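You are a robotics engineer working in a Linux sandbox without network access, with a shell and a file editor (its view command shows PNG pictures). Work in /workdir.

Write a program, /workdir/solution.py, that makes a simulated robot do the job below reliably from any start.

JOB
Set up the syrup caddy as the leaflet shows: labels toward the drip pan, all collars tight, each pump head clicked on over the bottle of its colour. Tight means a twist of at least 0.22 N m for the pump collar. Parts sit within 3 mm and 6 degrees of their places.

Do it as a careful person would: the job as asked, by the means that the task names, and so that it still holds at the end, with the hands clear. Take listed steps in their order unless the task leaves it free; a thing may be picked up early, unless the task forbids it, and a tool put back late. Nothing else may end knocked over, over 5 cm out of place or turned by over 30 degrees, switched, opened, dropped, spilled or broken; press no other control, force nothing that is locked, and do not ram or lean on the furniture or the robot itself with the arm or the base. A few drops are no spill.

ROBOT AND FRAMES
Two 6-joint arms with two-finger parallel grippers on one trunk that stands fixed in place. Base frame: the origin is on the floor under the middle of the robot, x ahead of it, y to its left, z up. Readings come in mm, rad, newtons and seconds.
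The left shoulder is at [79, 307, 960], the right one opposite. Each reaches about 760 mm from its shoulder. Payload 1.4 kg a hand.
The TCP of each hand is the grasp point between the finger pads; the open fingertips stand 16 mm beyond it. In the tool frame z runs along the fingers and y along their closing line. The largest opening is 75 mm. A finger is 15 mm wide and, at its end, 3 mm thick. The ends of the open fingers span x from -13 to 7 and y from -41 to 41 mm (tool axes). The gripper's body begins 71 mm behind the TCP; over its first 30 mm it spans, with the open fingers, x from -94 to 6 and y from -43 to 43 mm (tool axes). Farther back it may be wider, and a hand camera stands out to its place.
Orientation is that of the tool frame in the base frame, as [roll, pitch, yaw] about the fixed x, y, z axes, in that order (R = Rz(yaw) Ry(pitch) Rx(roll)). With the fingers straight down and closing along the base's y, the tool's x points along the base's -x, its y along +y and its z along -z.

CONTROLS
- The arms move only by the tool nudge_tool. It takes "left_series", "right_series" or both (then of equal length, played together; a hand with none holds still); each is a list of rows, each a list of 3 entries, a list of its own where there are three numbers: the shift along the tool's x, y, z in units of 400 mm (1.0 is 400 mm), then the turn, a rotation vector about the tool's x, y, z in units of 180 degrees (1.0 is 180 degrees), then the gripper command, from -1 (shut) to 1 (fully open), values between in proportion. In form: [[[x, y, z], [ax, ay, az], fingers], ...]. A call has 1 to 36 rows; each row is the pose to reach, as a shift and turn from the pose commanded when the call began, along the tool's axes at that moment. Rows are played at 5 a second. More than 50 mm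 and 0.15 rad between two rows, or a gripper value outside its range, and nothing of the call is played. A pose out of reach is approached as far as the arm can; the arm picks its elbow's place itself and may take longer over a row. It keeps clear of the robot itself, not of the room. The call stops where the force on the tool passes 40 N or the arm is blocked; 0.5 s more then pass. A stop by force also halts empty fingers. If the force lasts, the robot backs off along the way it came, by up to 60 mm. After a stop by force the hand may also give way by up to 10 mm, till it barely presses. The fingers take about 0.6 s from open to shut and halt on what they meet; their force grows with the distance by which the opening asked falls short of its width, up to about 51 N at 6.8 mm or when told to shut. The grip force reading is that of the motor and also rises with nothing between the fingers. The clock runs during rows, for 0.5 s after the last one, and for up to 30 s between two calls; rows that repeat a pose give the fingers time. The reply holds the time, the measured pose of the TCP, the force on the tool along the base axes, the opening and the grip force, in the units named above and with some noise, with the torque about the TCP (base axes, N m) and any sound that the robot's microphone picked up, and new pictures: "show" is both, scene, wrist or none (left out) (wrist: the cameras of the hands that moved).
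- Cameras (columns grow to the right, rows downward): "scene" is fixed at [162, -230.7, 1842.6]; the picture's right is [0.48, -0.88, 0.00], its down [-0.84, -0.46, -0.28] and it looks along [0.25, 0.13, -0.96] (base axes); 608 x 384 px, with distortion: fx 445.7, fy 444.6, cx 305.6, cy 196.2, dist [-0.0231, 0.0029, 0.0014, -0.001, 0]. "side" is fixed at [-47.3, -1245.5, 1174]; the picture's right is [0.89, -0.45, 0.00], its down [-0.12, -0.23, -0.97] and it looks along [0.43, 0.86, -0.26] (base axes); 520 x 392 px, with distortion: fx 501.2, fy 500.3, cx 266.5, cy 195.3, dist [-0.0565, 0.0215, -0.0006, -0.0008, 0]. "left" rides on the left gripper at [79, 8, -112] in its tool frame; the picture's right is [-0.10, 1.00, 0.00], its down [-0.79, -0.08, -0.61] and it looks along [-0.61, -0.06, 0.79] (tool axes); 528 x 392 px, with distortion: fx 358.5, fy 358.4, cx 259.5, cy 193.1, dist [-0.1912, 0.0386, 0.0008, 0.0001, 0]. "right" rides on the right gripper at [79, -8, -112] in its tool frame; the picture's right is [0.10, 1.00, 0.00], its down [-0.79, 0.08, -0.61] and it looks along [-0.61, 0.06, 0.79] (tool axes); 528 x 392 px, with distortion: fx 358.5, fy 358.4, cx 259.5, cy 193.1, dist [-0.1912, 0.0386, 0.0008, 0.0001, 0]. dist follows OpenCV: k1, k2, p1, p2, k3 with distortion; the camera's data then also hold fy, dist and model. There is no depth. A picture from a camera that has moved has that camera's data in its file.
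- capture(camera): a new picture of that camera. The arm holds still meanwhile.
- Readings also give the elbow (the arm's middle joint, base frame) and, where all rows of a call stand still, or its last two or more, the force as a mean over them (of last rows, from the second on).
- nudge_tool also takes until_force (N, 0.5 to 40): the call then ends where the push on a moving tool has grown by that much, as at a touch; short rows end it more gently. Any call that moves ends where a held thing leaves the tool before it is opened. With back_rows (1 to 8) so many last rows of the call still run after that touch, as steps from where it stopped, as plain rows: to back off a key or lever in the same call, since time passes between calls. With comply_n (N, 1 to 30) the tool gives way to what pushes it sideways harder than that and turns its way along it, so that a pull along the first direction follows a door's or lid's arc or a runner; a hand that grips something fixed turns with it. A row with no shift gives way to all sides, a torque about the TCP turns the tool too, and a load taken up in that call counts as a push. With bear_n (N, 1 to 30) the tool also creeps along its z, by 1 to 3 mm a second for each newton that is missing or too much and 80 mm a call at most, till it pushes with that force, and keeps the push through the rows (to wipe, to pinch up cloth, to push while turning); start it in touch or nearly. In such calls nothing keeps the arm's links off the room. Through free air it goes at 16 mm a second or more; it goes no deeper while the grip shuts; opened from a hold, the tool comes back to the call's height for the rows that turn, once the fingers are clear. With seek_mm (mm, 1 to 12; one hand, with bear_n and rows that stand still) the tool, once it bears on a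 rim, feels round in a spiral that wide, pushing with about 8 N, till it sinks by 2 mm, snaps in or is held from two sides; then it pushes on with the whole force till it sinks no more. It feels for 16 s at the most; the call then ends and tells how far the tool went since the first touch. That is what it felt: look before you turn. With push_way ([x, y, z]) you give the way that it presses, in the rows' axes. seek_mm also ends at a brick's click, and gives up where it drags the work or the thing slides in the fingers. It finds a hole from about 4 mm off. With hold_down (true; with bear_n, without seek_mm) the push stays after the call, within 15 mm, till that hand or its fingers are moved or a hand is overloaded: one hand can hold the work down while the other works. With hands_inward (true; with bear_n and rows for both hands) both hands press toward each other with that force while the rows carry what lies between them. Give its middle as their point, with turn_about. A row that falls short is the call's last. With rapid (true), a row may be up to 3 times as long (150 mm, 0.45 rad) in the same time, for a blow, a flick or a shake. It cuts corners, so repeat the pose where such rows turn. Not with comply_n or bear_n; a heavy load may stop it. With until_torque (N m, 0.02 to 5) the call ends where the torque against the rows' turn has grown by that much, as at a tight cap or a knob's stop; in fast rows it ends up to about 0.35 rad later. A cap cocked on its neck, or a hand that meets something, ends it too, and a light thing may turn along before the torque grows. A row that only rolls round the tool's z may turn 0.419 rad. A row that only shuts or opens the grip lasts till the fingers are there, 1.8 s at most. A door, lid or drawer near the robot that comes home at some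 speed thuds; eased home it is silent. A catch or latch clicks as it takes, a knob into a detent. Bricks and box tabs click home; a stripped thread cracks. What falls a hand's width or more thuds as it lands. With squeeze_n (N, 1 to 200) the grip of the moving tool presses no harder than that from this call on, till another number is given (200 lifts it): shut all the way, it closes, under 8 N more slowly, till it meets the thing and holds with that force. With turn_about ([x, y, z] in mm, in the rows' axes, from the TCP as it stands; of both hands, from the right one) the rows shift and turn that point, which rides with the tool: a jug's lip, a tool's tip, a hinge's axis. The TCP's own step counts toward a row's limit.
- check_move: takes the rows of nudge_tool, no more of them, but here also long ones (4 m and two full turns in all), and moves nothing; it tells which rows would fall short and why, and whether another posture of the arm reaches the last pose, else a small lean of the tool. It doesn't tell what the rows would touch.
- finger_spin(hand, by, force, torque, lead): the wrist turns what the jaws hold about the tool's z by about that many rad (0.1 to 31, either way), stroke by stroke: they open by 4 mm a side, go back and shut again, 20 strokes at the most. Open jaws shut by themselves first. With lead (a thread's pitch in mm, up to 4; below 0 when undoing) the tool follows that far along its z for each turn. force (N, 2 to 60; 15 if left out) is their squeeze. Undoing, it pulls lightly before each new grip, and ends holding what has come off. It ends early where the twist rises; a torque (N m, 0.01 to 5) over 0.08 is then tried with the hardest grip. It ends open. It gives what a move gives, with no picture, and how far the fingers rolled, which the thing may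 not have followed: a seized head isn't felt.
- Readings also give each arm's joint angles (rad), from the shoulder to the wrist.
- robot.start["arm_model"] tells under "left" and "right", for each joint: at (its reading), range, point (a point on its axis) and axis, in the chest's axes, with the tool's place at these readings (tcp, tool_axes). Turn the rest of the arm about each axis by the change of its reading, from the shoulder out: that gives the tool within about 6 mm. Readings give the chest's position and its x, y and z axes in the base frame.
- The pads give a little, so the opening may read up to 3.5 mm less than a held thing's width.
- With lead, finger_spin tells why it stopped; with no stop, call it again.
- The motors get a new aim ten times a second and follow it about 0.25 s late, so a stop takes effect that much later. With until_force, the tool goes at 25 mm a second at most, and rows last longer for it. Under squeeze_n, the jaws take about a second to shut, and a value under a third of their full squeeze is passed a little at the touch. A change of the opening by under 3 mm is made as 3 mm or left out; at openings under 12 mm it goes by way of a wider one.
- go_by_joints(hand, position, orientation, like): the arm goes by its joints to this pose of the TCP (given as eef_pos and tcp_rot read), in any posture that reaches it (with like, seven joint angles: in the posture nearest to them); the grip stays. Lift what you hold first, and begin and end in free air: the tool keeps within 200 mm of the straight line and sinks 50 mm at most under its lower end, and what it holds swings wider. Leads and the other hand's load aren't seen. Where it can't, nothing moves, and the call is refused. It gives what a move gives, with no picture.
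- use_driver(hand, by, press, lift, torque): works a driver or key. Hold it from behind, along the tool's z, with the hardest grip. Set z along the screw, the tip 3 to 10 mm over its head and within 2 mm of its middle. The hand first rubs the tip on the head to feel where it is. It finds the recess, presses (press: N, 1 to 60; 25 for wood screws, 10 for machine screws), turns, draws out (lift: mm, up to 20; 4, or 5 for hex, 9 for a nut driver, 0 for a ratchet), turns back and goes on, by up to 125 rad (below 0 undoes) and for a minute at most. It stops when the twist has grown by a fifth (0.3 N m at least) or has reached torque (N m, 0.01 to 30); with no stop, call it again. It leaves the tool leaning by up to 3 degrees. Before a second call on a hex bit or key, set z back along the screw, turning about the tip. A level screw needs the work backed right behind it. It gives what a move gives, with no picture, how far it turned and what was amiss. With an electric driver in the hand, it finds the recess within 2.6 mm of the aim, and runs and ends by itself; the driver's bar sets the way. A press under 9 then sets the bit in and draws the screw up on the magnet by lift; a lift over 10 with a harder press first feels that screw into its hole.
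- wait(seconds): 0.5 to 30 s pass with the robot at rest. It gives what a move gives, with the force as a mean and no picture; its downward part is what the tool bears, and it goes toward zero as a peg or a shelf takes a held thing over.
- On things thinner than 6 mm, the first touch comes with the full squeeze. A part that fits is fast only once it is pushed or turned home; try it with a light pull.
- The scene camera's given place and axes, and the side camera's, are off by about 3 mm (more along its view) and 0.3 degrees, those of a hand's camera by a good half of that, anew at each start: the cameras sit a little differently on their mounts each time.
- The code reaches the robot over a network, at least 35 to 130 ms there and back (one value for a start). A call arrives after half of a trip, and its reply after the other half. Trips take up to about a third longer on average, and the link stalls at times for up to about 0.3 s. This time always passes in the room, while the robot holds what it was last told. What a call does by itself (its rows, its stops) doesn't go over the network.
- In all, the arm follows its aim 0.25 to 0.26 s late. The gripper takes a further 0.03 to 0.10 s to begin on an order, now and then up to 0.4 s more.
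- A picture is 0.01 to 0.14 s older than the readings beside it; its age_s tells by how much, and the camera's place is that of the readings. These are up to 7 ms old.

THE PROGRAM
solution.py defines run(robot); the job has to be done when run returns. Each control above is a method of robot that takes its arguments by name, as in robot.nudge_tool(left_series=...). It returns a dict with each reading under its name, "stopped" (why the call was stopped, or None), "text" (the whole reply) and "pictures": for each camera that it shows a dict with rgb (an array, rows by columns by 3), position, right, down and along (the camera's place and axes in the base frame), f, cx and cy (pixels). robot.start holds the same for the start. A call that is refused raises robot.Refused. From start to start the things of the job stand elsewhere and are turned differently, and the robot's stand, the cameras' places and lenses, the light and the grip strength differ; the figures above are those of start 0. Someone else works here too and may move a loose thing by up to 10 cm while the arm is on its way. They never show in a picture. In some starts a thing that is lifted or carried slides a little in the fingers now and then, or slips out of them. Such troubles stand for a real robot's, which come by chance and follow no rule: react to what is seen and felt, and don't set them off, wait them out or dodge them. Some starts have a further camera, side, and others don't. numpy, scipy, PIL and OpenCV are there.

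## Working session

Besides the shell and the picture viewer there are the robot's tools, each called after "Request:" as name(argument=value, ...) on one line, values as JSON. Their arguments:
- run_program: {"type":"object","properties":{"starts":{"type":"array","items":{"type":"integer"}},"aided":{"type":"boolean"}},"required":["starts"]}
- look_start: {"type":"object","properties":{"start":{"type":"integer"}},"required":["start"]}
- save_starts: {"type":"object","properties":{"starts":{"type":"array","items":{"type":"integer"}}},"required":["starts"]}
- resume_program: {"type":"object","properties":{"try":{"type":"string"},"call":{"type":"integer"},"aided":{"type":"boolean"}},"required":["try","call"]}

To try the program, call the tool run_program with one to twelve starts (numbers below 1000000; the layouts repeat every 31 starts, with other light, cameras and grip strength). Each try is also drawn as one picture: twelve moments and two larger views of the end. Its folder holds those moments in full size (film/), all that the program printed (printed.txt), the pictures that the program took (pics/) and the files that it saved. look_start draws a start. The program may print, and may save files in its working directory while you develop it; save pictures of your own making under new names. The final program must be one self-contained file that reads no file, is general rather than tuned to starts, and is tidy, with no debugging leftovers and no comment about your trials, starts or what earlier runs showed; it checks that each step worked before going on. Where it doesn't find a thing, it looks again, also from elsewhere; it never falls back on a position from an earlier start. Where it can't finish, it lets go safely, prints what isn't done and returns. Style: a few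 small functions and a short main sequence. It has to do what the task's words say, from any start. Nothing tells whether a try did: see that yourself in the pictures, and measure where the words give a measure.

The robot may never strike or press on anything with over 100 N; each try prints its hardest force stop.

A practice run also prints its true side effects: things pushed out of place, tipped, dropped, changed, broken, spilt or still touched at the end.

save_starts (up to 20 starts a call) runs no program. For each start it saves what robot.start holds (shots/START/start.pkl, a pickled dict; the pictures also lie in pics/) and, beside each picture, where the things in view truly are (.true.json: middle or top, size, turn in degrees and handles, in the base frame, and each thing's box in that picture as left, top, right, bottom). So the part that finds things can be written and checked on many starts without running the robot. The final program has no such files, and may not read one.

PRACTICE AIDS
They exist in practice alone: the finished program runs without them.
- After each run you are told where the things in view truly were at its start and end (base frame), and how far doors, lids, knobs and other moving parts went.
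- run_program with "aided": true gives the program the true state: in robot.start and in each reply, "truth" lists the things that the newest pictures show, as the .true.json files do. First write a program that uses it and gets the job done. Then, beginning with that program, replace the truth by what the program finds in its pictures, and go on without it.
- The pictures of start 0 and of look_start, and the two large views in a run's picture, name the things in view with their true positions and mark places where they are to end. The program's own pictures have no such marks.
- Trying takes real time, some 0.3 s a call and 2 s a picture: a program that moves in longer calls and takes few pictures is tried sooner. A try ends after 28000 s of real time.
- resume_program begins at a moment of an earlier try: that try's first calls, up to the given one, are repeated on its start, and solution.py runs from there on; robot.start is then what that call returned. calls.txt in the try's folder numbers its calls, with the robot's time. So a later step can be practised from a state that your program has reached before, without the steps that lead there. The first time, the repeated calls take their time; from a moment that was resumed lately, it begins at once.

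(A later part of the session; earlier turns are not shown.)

```bash
cd /workdir && ls && ls src && wc -l src/*.py && cat mk.sh
```

```text
__pycache__
cal009.pkl
common.py
dbg.py
e1.py
e10.py
e11.py
e2.py
e3.py
e4.py
e5.py
e6.py
e7.py
e8.py
e9.py
k0.py
kin.py
lib0.py
load.py
mk.sh
mont.py
pics
refit.py
runs
shots
solution.py
src
start0
t1.py
t10.py
t11.py
t12.py
t13.py
t14.py
t15.py
t16.py
t17.py
t18.py
t19.py
t2.py
t20.py
t21.py
t22.py
t23.py
t3.py
t4.py
t5.py
t6.py
t7.py
t8.py
t9.py
t9lib.py
view
vis.py
zoom.py
a_geometry.py
b_shapes.py
c_belief.py
d_arm.py
e_plan.py
f_cell.py
g_steps.py
  121 src/a_geometry.py
  109 src/b_shapes.py
  221 src/c_belief.py
  136 src/d_arm.py
  100 src/e_plan.py
  131 src/f_cell.py
   80 src/g_steps.py
  898 total
#!/bin/bash
# ./mk.sh eN.py : experiment build;  ./mk.sh : final build
if [ -n "$1" ]; then cat src/[a-y]*.py dbg.py $1 > solution.py; else cat src/*.py > solution.py; fi
python3 -m py_compile solution.py && wc -l solution.py
```

```bash
cd /workdir && cat src/a_geometry.py src/b_shapes.py
```

```text
"""Sets up the syrup caddy: drip pan, bottles, pumps, collars and heads, in the leaflet's order.

Shape models of the parts are fitted to the pictures. One Kalman filter holds the poses of the parts
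together with the errors of the arms and cameras. Lengths are in mm, angles in rad.
"""
import cv2
import numpy as np
from numpy.linalg import inv, norm
from scipy.spatial.transform import Rotation

TABLE = 740.0
UP = np.array([0.0, 0.0, 1.0])
DEG = np.pi / 180


# ---------------------------------------------------------------- poses

def pose(turn=None, place=(0, 0, 0)):
    T = np.eye(4)
    T[:3, 3] = place
    if turn is not None:
        T[:3, :3] = turn
    return T


def rot(vector):
    return cv2.Rodrigues(np.asarray(vector, float))[0]


def twist(x):
    return pose(rot(x[3:]), x[:3])


def untwist(T):
    return np.r_[T[:3, 3], Rotation.from_matrix(T[:3, :3]).as_rotvec()]


def flat(x=0.0, y=0.0, z=0.0, yaw=0.0):
    return pose(rot(UP * yaw), (x, y, z))


def yaw_of(T):
    return np.arctan2(-T[0, 1], T[1, 1])


def wrap(angle):
    return (angle + np.pi) % (2 * np.pi) - np.pi


def carry(T, points):
    return points @ T[:3, :3].T + T[:3, 3]


def unit(v):
    return v / np.maximum(norm(v, axis=-1, keepdims=True), 1e-9)


def adjoint(T):
    """Takes a small twist in the frame T to the parent frame."""
    R = T[:3, :3]
    return np.block([[R, np.cross(T[:3, 3], R.T).T], [np.zeros((3, 3)), R]])


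def between(A, B, step, turn):
    """Evenly spaced poses after A up to B, no farther apart than step and turn."""
    d = untwist(inv(A) @ B)
    n = int(np.ceil(max(norm(d[:3]) / step, norm(d[3:]) / turn, 1e-6)))
    return [A @ twist(d * k / n) for k in range(1, n + 1)]


def pointing(place, yaw, tilt):
    """A tool pose whose fingers lean from straight down toward the heading yaw."""
    return pose(rot(UP * yaw) @ rot([0, -tilt, 0]) @ np.diag([-1.0, 1.0, -1.0]), place)


# ---------------------------------------------------------------- the arms' kinematics

SIDES = {"left": 1, "right": -1}
LOW = np.array([-2.583, -1.536, 0.45, -1.536, 0.035, -2.059])
HIGH = np.array([3.019, 2.059, 3.054, 1.536, 3.107, 2.059])
REST = np.array([0, 0, 1, 1, 1, 0]) * np.pi / 2
JOINT_PLACES = np.array([[60, 300, 920], [80, 300, 960], [80, 300, 1224],
                         [325, 300, 1284], [325, 300, 1210], [325, 300, 1175]], float)


def forward(s, q):
    """The tool's pose and the joints' screws (6 x 6, base frame) for the arm on side s."""
    axes = np.array([[0, 0, -s], [0, 1, 0], [0, 1, 0], [0, 1, 0], [s, 0, 0], [0, 0, s]], float)
    T, places, ways = np.eye(4), [], []
    for place, axis, angle in zip(JOINT_PLACES * [1, s, 1], axes, q - REST):
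        places.append(carry(T, place))
        ways.append(T[:3, :3] @ axis)
        R = rot(axis * angle)
        T = T @ pose(R, place - R @ place)
    return T @ pointing((281, 300 * s, 1043.7), 0, 0), np.c_[np.cross(places, ways), ways].T


def inverse(s, T):
    """The joint angles for a tool pose; out of reach, the elbow's angle falls below its range."""
    x, z = T[:3, 0], T[:3, 2]
    wrist = T[:3, 3] - 44 * x - 166.3 * z - [60, 300 * s, 960]
    heading = np.arctan2(wrist[1], wrist[0])
    out = np.array([np.cos(heading), np.sin(heading), 0])
    pitch = np.arctan2(-z @ out, -z[2])
    lean = np.arcsin(np.clip(z[1] * out[0] - z[0] * out[1], -1, 1))
    far, high = np.hypot(*wrist[:2]) - 20 + 74 * np.sin(pitch), wrist[2] + 74 * np.cos(pitch)
    upper, lower = 264, np.hypot(245, 60)
    bend = np.arccos(np.clip((far ** 2 + high ** 2 - upper ** 2 - lower ** 2) / (2 * upper * lower), -1, 1))
    q2 = np.arctan2(far, high) - np.arctan2(lower * np.sin(bend), upper + lower * np.cos(bend))
    q3 = bend + np.arctan2(60, 245)
    ahead = out * np.cos(pitch) - UP * np.sin(pitch)
    roll = np.arctan2(np.linalg.det([ahead, x, z]), -ahead @ x)
    return np.array([-s * heading, q2, q3, pitch + np.pi - q2 - q3, s * lean + np.pi / 2, s * roll])


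def slack(s, T):
    """How far the joints stay from their limits at a tool pose."""
    q = inverse(s, T)
    return min((q - LOW).min(), (HIGH - q).min())


# ---------------------------------------------------------------- shapes of the parts

def box(x, y, z0, z1, a, b, corner=0.0, fillet=0.0):
    """An upright prism about (x, y) with half widths a and b."""
    return x, y, z0, z1, a, b, corner, fillet


def rod(z0, z1, radius, fillet=0.0):
    return box(0, 0, z0, z1, radius, radius, radius, fillet)


def line(a, b, radius=0.0):
    """Edge samples: place, direction and the radius by which the edge is rounded."""
    a, b = np.array(a, float), np.array(b, float)
    n = max(2, int(norm(b - a)))
    return np.c_[a + np.outer((np.arange(n) + 0.5) / n, b - a), np.tile(unit(b - a), (n, 1)), np.full(n, radius)]


def ring(x, y, z, a, b, corner=0.0, radius=0.0):
    parts = []
    for k in range(4):
        p, q = (a - corner, b - corner) if k % 2 == 0 else (b - corner, a - corner)
        n = int(corner * np.pi / 2)
        t = (np.arange(n) + 0.5) / max(n, 1) * np.pi / 2
        c, s = np.cos(t), np.sin(t)
        E = np.c_[p + corner * c, q + corner * s, 0 * t, -s, c, 0 * t, np.full(n, radius)]
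        if q > 0.5:
            E = np.vstack([line((p + corner, -q, 0), (p + corner, q, 0), radius), E])
        T = flat(x, y, z, k * np.pi / 2)
        parts.append(np.c_[carry(T, E[:, :3]), E[:, 3:6] @ T[:3, :3].T, E[:, 6]])
    return np.vstack(parts)


def edges_of(x, y, z0, z1, a, b, corner, fillet):
    corners = sorted({(x + i * (a - corner), y + j * (b - corner)) for i in (-1, 1) for j in (-1, 1)})
    rings = [ring(x, y, z, a - fillet, b - fillet, corner - fillet, fillet) for z in (z0 + fillet, z1 - fillet)]
    return np.vstack(rings + [line((*c, z0 + fillet), (*c, z1 - fillet), corner) for c in corners])


def panel(y, x, z0, z1):
    corners = [(x, y, z0), (-x, y, z0), (-x, y, z1), (x, y, z1)]
    return np.vstack([line(corners[i - 1], corners[i]) for i in range(4)])


class Shape:
    def __init__(self, solids, marks=(), plain=(), keep=None):
        """The edges of the solids and the marks show in pictures; plain solids only take up room."""
        self.solids = np.array([*solids, *plain], float)
        self.edges = np.vstack([edges_of(*s) for s in solids] + list(marks))
        if keep:
            self.edges = self.edges[keep(*self.edges[:, :3].T)]
        x, y, z0, z1, a, b = self.solids.T[:6]
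        low, high = np.c_[x - a, y - b, z0].min(0), np.c_[x + a, y + b, z1].max(0)
        self.middle, self.radius = (low + high) / 2, norm(high - low) / 2

    def distance(self, points):
        """Signed distance of points from the surface."""
        nearest = np.inf
        for x, y, z0, z1, a, b, corner, fillet in self.solids:
            u, v = np.abs(points[..., 0] - x) - a + corner, np.abs(points[..., 1] - y) - b + corner
            u = np.hypot(np.maximum(u, 0), np.maximum(v, 0)) + np.minimum(np.maximum(u, v), 0) - corner + fillet
            v = np.abs(points[..., 2] - (z0 + z1) / 2) - (z1 - z0) / 2 + fillet
            d = np.hypot(np.maximum(u, 0), np.maximum(v, 0)) + np.minimum(np.maximum(u, v), 0) - fillet
            nearest = np.minimum(nearest, d)
        return nearest

    def hides(self, points, eye):
        ways = unit(eye - points)
        along = ((self.middle - points) * ways).sum(1)
        near = norm(points + ways * np.maximum(along, 0)[:, None] - self.middle, axis=1) < self.radius
        first = np.maximum(along - self.radius, 0)[near, None]
        steps = first + np.linspace(0, 1, 40) ** 1.6 * (along[near, None] + self.radius - first)
        near[near] = self.distance(points[near, None] + ways[near, None] * steps[..., None]).min(1) < -0.4
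        return near

    def outline(self, eye, every):
        """Places and directions of the edges and silhouettes that the eye sees."""
        E = self.edges[::every]
        across = unit(np.cross(E[:, 3:6], E[:, :3] - eye))
        round_ = E[:, 6] > 0
        E, across = np.vstack([E, E[round_]]), np.vstack([across, -across[round_]])
        points = E[:, :3] + across * E[:, 6:]
        real = (E[:, 6] == 0) | (self.distance(points + 0.5 * across) > 0.48)
        real[real] = ~self.hides(points[real], eye)
        return points[real], E[real, 3:6]


POCKETS = {"yellow": (-78, 28, 12), "red": (0, 28, 12), "blue": (78, 28, 12)}
RECESS = (0, -38, 12)
SHAPES = {
    "caddy": Shape([box(0, 28, 19, 42, 120, 37), box(0, 0, 0, 19, 120, 65)],
                   [ring(x, y, 42, 24, 24) for x, y, _ in POCKETS.values()]
                   + [ring(0, -38, 19, 101.5, 20.6), panel(-9.2, 55, 26.9, 40.2)],
                   [box(0, 28, 0, 42, 120, 37)], lambda x, y, z: (z > 4) & ((y < -8.9) | (abs(z - 19) > 0.1))),
    "pan": Shape([box(0, 0, 0, 18, 100, 20, 4)], keep=lambda x, y, z: z > 1),
    "bottle": Shape([box(0, 0, 0, 106.3, 22.8, 22.8, 3.6, 3.6), rod(106.3, 109.8, 15), rod(118, 126, 13)],
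                    [ring(0, 0, 126, 8.5, 8.5, 8.5), line((0, 0, 110), (0, 0, 118), 12)], [rod(109, 119, 12)]),
    "rack": Shape([box(0, 0, 92, 112, 95, 20), box(0, 0, 0, 8, 95, 35)] + [box(x, 0, 8, 92, 5, 20) for x in (-90, 90)],
                  keep=lambda x, y, z: (z > 2) & ((abs(x) < 94.9) | (abs(z - 92) > 0.1))),
    "pump": Shape([rod(0, 70, 2.6), rod(72, 100, 7.5), rod(100, 102.5, 12.1), rod(102.5, 122.3, 7), rod(122.3, 134, 4)],
                  keep=lambda x, y, z: (z < 67) | (z > 71)),
    "collar": Shape([rod(0, 15.5, 17.75)], [ring(0, 0, 15.5, 7.2, 7.2, 7.2)]),
    "head": Shape([rod(0, 15, 11.4), rod(17, 25, 13.4, 1.7)],
                  [line((0, -15, 20), (0, -35, 19.5), 3.5), line((0, -37.3, 18), (0, -40.3, 12.5), 3.5)],
                  [rod(14, 18, 11.4), box(0, -25, 16.7, 22.9, 3.1, 14, 3.1, 3.1), box(0, -39, 12, 20, 2, 2, 2)],
                  lambda x, y, z: (y < -14) | (z < 14) | (z > 18.8)),
}
```

```bash
cd /workdir && cat src/c_belief.py
```

```text
# ---------------------------------------------------------------- what is known, and how well

class Belief:
    """A Kalman filter over slots of six numbers each."""

    def __init__(self, slots=30):
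        self.x, self.P = np.zeros(6 * slots), np.zeros((6 * slots, 6 * slots))
        self.free = [slice(6 * k, 6 * k + 6) for k in range(slots)]

    def slot(self, spread):
        slot = self.free.pop()
        self.fade(slot, spread, 0)
        return slot

    def fade(self, slot, spread, keep):
        """Keeps that share of what is known of a slot; the rest falls back to zero with that spread."""
        self.x[slot] *= keep
        self.P[slot] *= keep
        self.P[:, slot] *= keep
        self.loosen(slot, np.multiply(spread, np.sqrt(1 - keep ** 2)))

    def loosen(self, slot, spread):
        self.P[slot, slot] += np.diag(np.square(spread))

    def update(self, G, info, pull):
        """Takes in a measurement of G x, given by its information matrix and vector."""
        PG = self.P @ G.T
        gain = PG @ inv(np.eye(6) + info @ G @ PG)
        self.x += gain @ pull
        self.P -= gain @ info @ PG.T
        self.P = (self.P + self.P.T) / 2


def spread(place, height, lean, yaw):
    return np.array([place, place, height, lean, lean, yaw])


class Frame:
    """A frame whose pose on its parent (or in the base frame) is estimated."""

    def __init__(self, belief, T, doubt, parent=None):
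        self.belief, self.slot, self.guess, self.parent = belief, belief.slot(doubt), T, parent

    def put(self, T, doubt, parent=None):
        self.guess, self.parent = T, parent
        self.belief.fade(self.slot, doubt, 0)

    def local(self):
        return self.guess @ twist(self.belief.x[self.slot])

    def pose(self):
        return self.parent.pose() @ self.local() if self.parent else self.local()

    def jacobian(self):
        J = self.parent.jacobian() if self.parent else np.zeros((6, len(self.belief.x)))
        J[:, self.slot] += adjoint(self.pose())
        return J

    def relative(self, other):
        """The pose in another frame, and how a small twist of it depends on the belief."""
        T = self.pose()
        return inv(other.pose()) @ T, adjoint(inv(T)) @ (self.jacobian() - other.jacobian())


class Thing(Frame):
    def __init__(self, belief, kind, colour, T, doubt, parent=None):
        super().__init__(belief, T, doubt, parent)
        self.kind, self.colour, self.shape = kind, colour, SHAPES[kind]
        self.name = f"{colour} {kind}" if colour else kind


# ---------------------------------------------------------------- measuring in pictures

FINGER = np.array([[6.5, 0, 15], [6.5, 3, 15], [-4, 0, 15], [-4, 3, 15], [7, 0, -62], [7, 26, -50], [7, 25, -70],
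                   [-52, 0, -34], [-52, 14, -34], [-62, 0, -62]], float)


def sample(image, uv):
    uv = uv.astype(np.float32)
    return cv2.remap(image, uv[..., 0], uv[..., 1], cv2.INTER_LINEAR, borderMode=cv2.BORDER_REPLICATE)


def blur(image, sigma):
    return cv2.GaussianBlur(image, (0, 0), sigma)


def camera_pose(data):
    return pose(Rotation.from_matrix(np.c_[data["right"], data["down"], data["along"]]).as_matrix(), data["position"])


class Picture:
    def __init__(self, data, camera, opening=None):
        """A picture from the camera's frame; a hand's picture has the fingers in it at that opening."""
        self.data, self.camera = data, camera
        self.light = blur((data["rgb"].astype(np.float32) / 255 + 0.01) ** 2.2, 0.7)
        self.gain = 26 / (blur(self.light.mean(2), 4) + 0.006) ** 0.7
        self.clear = np.zeros(self.gain.shape, np.uint8)
        self.clear[3:-3, 3:-3] = 1
        if opening is not None:
            self.mask_fingers(opening)
        gx, gy = (cv2.Sobel(self.light, -1, k, 1 - k) * self.gain[..., None] / 8 for k in (1, 0))
        xx, xy, yy = (blur((a * b).sum(2), 0.6) for a, b in ((gx, gx), (gx, gy), (gy, gy)))
        self.grain = np.dstack([xx - yy, 2 * xy]) * (self.clear / (xx + yy + 2.5))[..., None]

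    def mask_fingers(self, opening):
        hand = np.zeros_like(self.clear)
        hand[int(self.data["cy"] + 105):] = 1
        for s in (-1, 1):
            uv = self.pixels(carry(inv(self.camera.local()), (FINGER + [0, opening / 2, 0]) * [1, s, 1]))
            cv2.fillConvexPoly(hand, cv2.convexHull(uv.astype(np.int32)), 1)
        self.clear[cv2.dilate(hand, np.ones((9, 9))) > 0] = 0

    def pixels(self, points):
        """Where points, given in the camera's frame, show."""
        d = self.data
        k1, k2, p1, p2, k3 = d["dist"]
        depth = np.maximum(points[..., 2], 1.0)
        x, y = points[..., 0] / depth, points[..., 1] / depth
        r = np.minimum(x * x + y * y, 1.6)
        g = 1 + r * (k1 + r * (k2 + r * k3))
        return np.stack([d["f"] * (x * g + 2 * p1 * x * y + p2 * (r + 2 * x * x)) + d["cx"],
                         d["fy"] * (y * g + p1 * (r + 2 * y * y) + 2 * p2 * x * y) + d["cy"]], -1)

    def read(self, image, uv):
        """The nearest pixels' values; outside the picture, those of its border."""
        h, w = self.clear.shape
        return image[np.clip(uv[..., 1] + 0.5, 0, h - 1).astype(int), np.clip(uv[..., 0] + 0.5, 0, w - 1).astype(int)]

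    def shows(self, T, points, others):
        """Which points of the frame T lie in the picture with nothing else before them."""
        seen = self.read(self.clear, self.pixels(carry(T, points))) > 0
        for shape, place in others:
            back = inv(place)
            seen[seen] = ~shape.hides(carry(back @ T, points[seen]), back[:3, 3])
        return seen

    def trace(self, shape, T, others, gap=2.0):
        """The shape's visible outline at the pose T in the camera's frame, about every gap pixels."""
        every = max(1, int(gap * norm(carry(T, shape.middle)) / self.data["f"] + 0.5))
        points, ways = shape.outline(inv(T)[:3, 3], every)
        seen = self.shows(T, points, others)
        points, ways = points[seen], ways[seen]
        uv = self.pixels(carry(T, points))
        along = unit(self.pixels(carry(T, points + 0.2 * ways)) - uv)
        flow = np.stack([(self.pixels(carry(T @ twist(d), points)) - uv) / d.sum()
                         for d in np.diag(spread(0.1, 0.1, 1e-3, 1e-3))], -1)
        return uv, along[:, ::-1] * [-1, 1], flow, seen.mean() if len(seen) else 0

    def agreement(self, grain, uv, across):
        """From 0 for clutter toward 1 where the picture's edges run as the outline does."""
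        g = self.read(grain, uv)
        return (g[..., 0] @ (across[:, 0] ** 2 - across[:, 1] ** 2) + g[..., 1] @ (2 * across.prod(1))) / len(across)

    def nearest_edges(self, uv, across, reach):
        """For each outline point, the offset of the likeliest edge across it and a weight."""
        s = np.arange(-reach - 1, reach + 1.01, 0.5)
        path = uv[:, None] + across[:, None] * s[:, None]
        along = across[:, None, ::-1] * [-1, 1]
        v = sum(sample(self.light, path + k * along) for k in (-1, 0, 1)) / 3
        g = norm(v[:, 2:] - v[:, :-2], axis=2) * self.read(self.gain, uv)[:, None]
        a, b, c = g[:, :-2], g[:, 1:-1], g[:, 2:]
        score = ((b >= a) & (b > c) & (b > 1.2)) * np.sqrt(b) * np.exp(-(s[2:-2] / reach) ** 2)
        best = np.arange(len(uv)), score.argmax(1)
        a, b, c = a[best], b[best], c[best]
        return s[2:-2][best[1]] + 0.25 * (a - c) / np.minimum(a - 2 * b + c, -1e-6), (score[best] > 0) * b / (b + 4)


def search(picture, uv, across, flow, prior):
    """The twist, within the prior's doubt, that lays the outline best on the picture's edges."""
    every = 1 + len(uv) // 130
    uv, across, flow = uv[::every], across[::every], flow[::every]
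    motion = np.einsum("nai,naj->ij", flow, flow) / len(uv)
    doubt = np.sqrt(np.trace(motion @ prior))
    rng, stiff, best = np.random.default_rng(0), inv(prior), np.zeros((1, 6))
    for size, count, sigma, keep in ((1e3, int(min(300 + 30 * doubt ** 2, 12000)), min(doubt / 2, 2.5), 30),
                                     (2.0, 1500, 1.2, 8), (0.8, 400, 0.5, 1)):
        root = np.linalg.cholesky(inv(stiff / 1.7 + motion / size ** 2))
        tries = np.vstack([best, best[rng.integers(len(best), size=count)] + rng.normal(size=(count, 6)) @ root.T])
        moved = uv + (tries @ flow.reshape(-1, 6).T).reshape(len(tries), -1, 2)
        score = picture.agreement(blur(picture.grain, max(sigma, 0.5)), moved, across)
        best = tries[np.argsort(0.004 * ((tries @ stiff) * tries).sum(1) - score)[:keep]]
    return best[0]


def fit(picture, shape, T, prior, others=()):
    """Fits a shape near the pose T (camera's frame); gives the twist, its information and the agreement."""
    uv, across, flow, _ = picture.trace(shape, T, others)
    if len(uv) < 14:
        return None
    x, stiff = search(picture, uv, across, flow, prior), inv(prior)
    for reach in (3, 2, 1.5):
        uv, across, flow, share = picture.trace(shape, T @ twist(x), others)
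        if len(uv) < 14:
            return None
        offset, weight = picture.nearest_edges(uv, across, reach)
        H = np.einsum("na,nai->ni", across, flow)
        offset = offset + H @ x
        for _ in range(5):
            w = weight / (1 + ((offset - H @ x) * 3 / reach) ** 2) ** 2 / (0.5 + len(uv) / 300)
            info, pull = H.T @ (H * w[:, None]), H.T @ (w * offset)
            x = np.linalg.solve(info + stiff, pull)
    quality = picture.agreement(picture.grain, uv, across)
    return x, info, pull, quality, share


def measure(picture, thing, things, least=0.3):
    """Corrects the belief by what the picture shows of a thing. Gives the agreement, None if out of view."""
    belief, back = thing.belief, inv(picture.camera.pose())
    T, G = thing.relative(picture.camera)
    floor = np.diag(spread(0.15, 0.15, 0.002, 0.002) ** 2)
    others = [(t.shape, back @ t.pose()) for t in things if t is not thing]
    found = fit(picture, thing.shape, T, G @ belief.P @ G.T + floor, others)
    if found is None or found[4] < (0.1 if thing.kind == "caddy" else 0.3):
        return None
    _, info, pull, quality, _ = found
    if quality > least:
        soften = inv(np.eye(6) + info @ floor)
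        belief.update(G, soften @ info, soften @ pull)
    return quality
```

```bash
cd /workdir && cat src/d_arm.py src/e_plan.py
```

```text
# ---------------------------------------------------------------- an arm

TIP = np.array([1.0, 0.0, 16.0])
STIFFNESS = np.array([80, 80, 80, 10, 10, 10]) * 1000.0
FRICTION = np.array([5, 13, 11, 8, 9, 7]) / 1000
BACKLASH = np.array([3.6, 0.8, 0.3, 0.2, 1.3, 1.2]) / 1000
WEIGHT = {"bottle": 2.2, "pan": 0.8}
WOBBLE = np.array([1.5, 1.2, 1.2, 2, 2, 2]) / 1000


class Interrupted(Exception):
    """The robot stopped a move before its end."""


class Arm:
    """Moves one arm by true poses: the readings are corrected by the estimated errors of its joints."""

    def __init__(self, robot, side, belief):
        self.robot, self.side, self.s, self.belief = robot, side, SIDES[side], belief
        self.foot = Frame(belief, flat(60, 300 * self.s, 920), spread(3, 3, 0.007, 0.004))
        self.zero = belief.slot([0.012, 0.012, 0.012, 0.05, 0.04, 0.05])
        self.wobble = belief.slot(WOBBLE)
        self.q, self.play, self.grip, self.held = None, np.zeros(6), 1.0, None
        self.note(robot.start)
        self.command, self.bias = self.reading, np.zeros(6)
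        mount = inv(self.reading) @ camera_pose(robot.start["pictures"][side])
        self.camera = Frame(belief, mount, spread(1.5, 3, 0.0025, 0.0025), self)

    def note(self, reply):
        self.reply, self.opening = reply, reply[f"{self.side}_width"]
        turn = Rotation.from_euler("xyz", reply[f"{self.side}_tcp_rot"]).as_matrix()
        self.reading = pose(turn, reply[f"{self.side}_eef_pos"])
        q = inverse(self.s, self.reading)
        if self.q is not None:
            self.play = np.clip(self.play - (q - self.q), -BACKLASH, BACKLASH)
            moved = np.abs(q - self.q)
            self.belief.fade(self.wobble, WOBBLE, np.exp(-moved.max() / 0.3 - 0.15 * min(moved.max() / 0.005, 1)))
        self.q = q

    def error(self, q):
        """What the joints' true angles have over their readings."""
        sag = [0, 0.003 * (0.6 + np.sin(q[1])), 0.005, 0, 0, 0]
        return self.belief.x[self.zero] + self.belief.x[self.wobble] + sag

    def mounting(self):
        return self.foot.pose() @ inv(self.foot.guess)

    def pose(self):
        return self.mounting() @ forward(self.s, self.q + self.play + self.error(self.q))[0]

    def jacobian(self):
        J, screws = self.foot.jacobian(), forward(self.s, self.q + self.error(self.q))[1]
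        J[:, self.zero] = J[:, self.wobble] = screws
        return J

    def angles(self, T):
        """The readings that the joints have at a true pose."""
        q = inverse(self.s, inv(self.mounting()) @ T)
        return q - self.error(q)

    def picture(self):
        data = self.robot.capture(camera=self.side)["pictures"][self.side]
        return Picture(data, self.camera, self.opening)

    def send(self, poses, grip=None, **options):
        """Plays commanded poses, as the robot reckons them."""
        self.grip = self.grip if grip is None else grip
        path = [self.command]
        for T in poses:
            path += between(path[-1], T, 48, 0.145)
        for k in range(1, len(path), 36):
            steps = [untwist(inv(self.command) @ T) for T in path[k:k + 36]]
            rows = [[list(d[:3] / 400), list(d[3:] / np.pi), float(self.grip)] for d in steps]
            self.note(self.robot.nudge_tool(**{f"{self.side}_series": rows}, **options))
            self.command = path[k:k + 36][-1]
            if self.reply["stopped"]:
                why = self.reply["stopped"]
                self.resume()
                raise Interrupted(why)

    def resume(self):
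        """Makes the pose that the arm has reached the commanded one."""
        self.command = self.reading
        angles = Rotation.from_matrix(self.command[:3, :3]).as_euler("xyz")
        self.note(self.robot.go_by_joints(hand=self.side, position=list(self.command[:3, 3]), orientation=list(angles)))

    def aim(self, T, extra=0.0):
        """The command that brings the tool and its load to a true pose, with extra on the joints."""
        if self.held:
            extra = extra + self.spring(T, UP * WEIGHT.get(self.held.kind, 0))
        return forward(self.s, self.angles(T) + self.bias + extra)[0]

    def spring(self, T, force=(0, 0, 0), torque=(0, 0, 0)):
        """The joint offsets that make the finger tips press so, in N and N m along the base's axes."""
        screws = forward(self.s, self.angles(T))[1]
        return screws.T @ np.r_[force, np.cross(carry(T, TIP), force) + np.multiply(torque, 1000)] / STIFFNESS

    def effort(self, point):
        """The force (N) and the torque about a point (N m) that the joints' lag behind the command stands for."""
        lag = inverse(self.s, self.command) - self.q - self.bias
        wrench = np.linalg.solve(forward(self.s, self.q + self.error(self.q))[1].T, STIFFNESS * lag)
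        return wrench[:3], (wrench[3:] - np.cross(point, wrench[:3])) / 1000

    def glide(self, poses, step=30.0, grip=None, **options):
        """Goes through true poses along straight lines."""
        rows, last = [], self.command
        for T in poses:
            rows += between(last, self.aim(T), step, step / 280) + [self.aim(T)]
            last = rows[-1]
        self.send(rows, grip, **options)

    def shake(self, T, extra=0.0, size=1.0):
        """Rows that work the joints free of their friction about a pose."""
        return [self.aim(T, extra + size * FRICTION * a) for a in (1.2, -1, 0.8, -0.6, 0.4, -0.2, 0)]

    def creep(self, A, B, step=1.5, extra=0.0):
        """Goes slowly and straight between true poses; a tremble keeps the joints' friction from bending the way."""
        path = between(A, B, step, 0.02)
        rows = [self.aim(T, extra + FRICTION * (-1) ** (len(path) - k)) for k, T in enumerate(path)]
        self.send(rows + self.shake(B, extra))

    def miss(self, T, point):
        return carry(T, point) - carry(self.pose(), point)

    def settle(self, T, point=TIP, within=1.0, tries=4):
        """Brings a point of the tool's frame to where it is at the pose T."""
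        for _ in range(tries):
            self.send(between(self.command, self.aim(T), 8, 0.04)[:-1] + self.shake(T))
            if norm(self.miss(T, point) * [1, 1, 0.5]) < within:
                break
            self.bias = np.clip(self.bias + 0.5 * (self.angles(T) - self.q - self.play), -0.03, 0.03)

    def fingers(self, opening, **options):
        self.send([self.command] * 2, min(opening / 37.5 - 1, 1), **options)


# ---------------------------------------------------------------- planning

FINGER_BALLS = np.array([[4, 1.5, 14, 2], [-2, 1.5, 14, 2], [3, 3, 2, 3], [-13, 3, 2, 3], [2, 4, -10, 4],
                         [-23, 4, -10, 4], [-1, 7, -25, 7], [-33, 7, -25, 7], [-4, 10, -42, 10], [-24, 10, -42, 10],
                         [-46, 10, -42, 10], [-6, 12, -58, 12], [-30, 12, -58, 12], [-60, 12, -60, 12],
                         [-84, 12, -66, 12]], float)
HAND_BALLS = np.array([[x, y, -84, 16] for x in (-10, -44, -78) for y in (-32, 0, 32)]
                      + [[-44, 0, z, 42] for z in (-120, -160, -200, -240)]
                      + [[79, 0, -112, 25], [45, 0, -112, 12], [15, 0, -112, 12]], float)
TIP_HEIGHT = {"pan": 11, "bottle": 68, "pump": 107, "collar": 4.5, "head": 11}
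GRIP_WIDTH = {"pan": 40, "bottle": 46, "pump": 14, "collar": 35.5, "head": 27}
GRIP_ROOM = {"pan": 16, "bottle": 20, "pump": 18, "collar": 16, "head": 16}
TURNS = {"pan": 2, "bottle": 1, "pump": 24, "collar": 24, "head": 1}
WAY_IN = {"pan": 20, "bottle": 38, "pump": 108, "collar": 32, "head": 22}


def hand_balls(opening):
    """Balls (x, y, z, radius) that fill the hand, in the tool's frame."""
    finger = FINGER_BALLS + [0, opening / 2, 0, 0]
    return np.vstack([finger, finger * [1, -1, 1, 1], HAND_BALLS])


def load_balls(thing, T):
    """Balls that fill a thing which has the pose T in the tool's frame."""
    balls = []
    for x, y, z0, z1, a, b, _, _ in thing.shape.solids:
        r = min(a, b, (z1 - z0) / 2, 8)
        spans = [np.linspace(m - h + r, m + h - r, int((h - r) / 8 + 1.8)) for m, h in
                 ((x, a), (y, b), ((z0 + z1) / 2, (z1 - z0) / 2))]
        grid = np.stack(np.meshgrid(*spans), -1).reshape(-1, 3)
        balls.append(np.c_[carry(T, grid), np.full(len(grid), r)])
    return np.vstack(balls)


def clearance(obstacles, poses, balls, most=40.0):
    """For each tool pose, the least gap between the balls and the obstacles (shape, pose)."""
    points = np.stack([carry(T, balls[:, :3]) for T in poses])
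    gaps = np.full(points.shape[:2], most)
    radii = np.broadcast_to(balls[:, 3], gaps.shape)
    for shape, T in obstacles:
        local = carry(inv(T), points)
        near = norm(local - shape.middle, axis=-1) < shape.radius + radii + most
        if near.any():
            gaps[near] = np.minimum(gaps[near], shape.distance(local[near]) - radii[near])
    return gaps.min(1)


def by_tip(place, yaw, tilt):
    """The tool pose that has the finger tips at a place."""
    return pointing(place, yaw, tilt) @ pose(None, -TIP)


def shifted(T, by):
    return pose(None, by) @ T


def backed_off(T, by):
    """The tool pose drawn back and up."""
    return shifted(T, by * unit(0.4 * UP - T[:3, 2]))


def grasps(kind):
    """The tool poses, in a part's frame, in which it can be held."""
    yaws = {"bottle": (0, 90, 180, 270), "head": (90, 270, 60, 120, 240, 300)}.get(kind, (0,))
    shifts = (0, -20, 20, -40, 40) if kind == "pan" else (0,)
    return [by_tip((x, 0, TIP_HEIGHT[kind]), yaw * DEG, tilt * DEG)
            for tilt in range(0, 55, 5) for yaw in yaws for x in shifts]


GRASPS = {kind: grasps(kind) for kind in TIP_HEIGHT}


def awkwardness(grasp):
    """A cost for steep leans and for grips off the middle."""
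    return (np.arccos(min(-grasp[2, 2], 1)) - 0.2) ** 2 * 2 + norm(carry(grasp, TIP)[:2]) / 40


def strain(s, poses):
    """A cost that grows toward the ends of the arm's reach."""
    least = min(slack(s, T) for T in poses)
    return 0.25 / least if least > 0.1 else np.inf


def stance(s, thing, grasp, place, rise, obstacles, opening):
    """The cheapest way (cost, pose of the part) to hold a part at a place and draw it up by rise."""
    turns = TURNS[thing.kind]
    places = [place @ flat(yaw=2 * np.pi * k / turns) for k in range(turns)]
    costs = [strain(s, [P @ grasp, shifted(P @ grasp, UP * rise), backed_off(P @ grasp, 55)]) for P in places]
    best = np.inf, None
    for k in np.argsort(costs):
        if costs[k] >= best[0]:
            break
        T = places[k] @ grasp
        path = [T, shifted(T, UP * rise / 2), backed_off(T, 25), backed_off(T, 55)]
        gap = clearance(obstacles, path, hand_balls(opening)).min()
        if gap > 0.5 and costs[k] + 4 / (gap + 1) < best[0]:
            best = costs[k] + 4 / (gap + 1), places[k]
    return best
```

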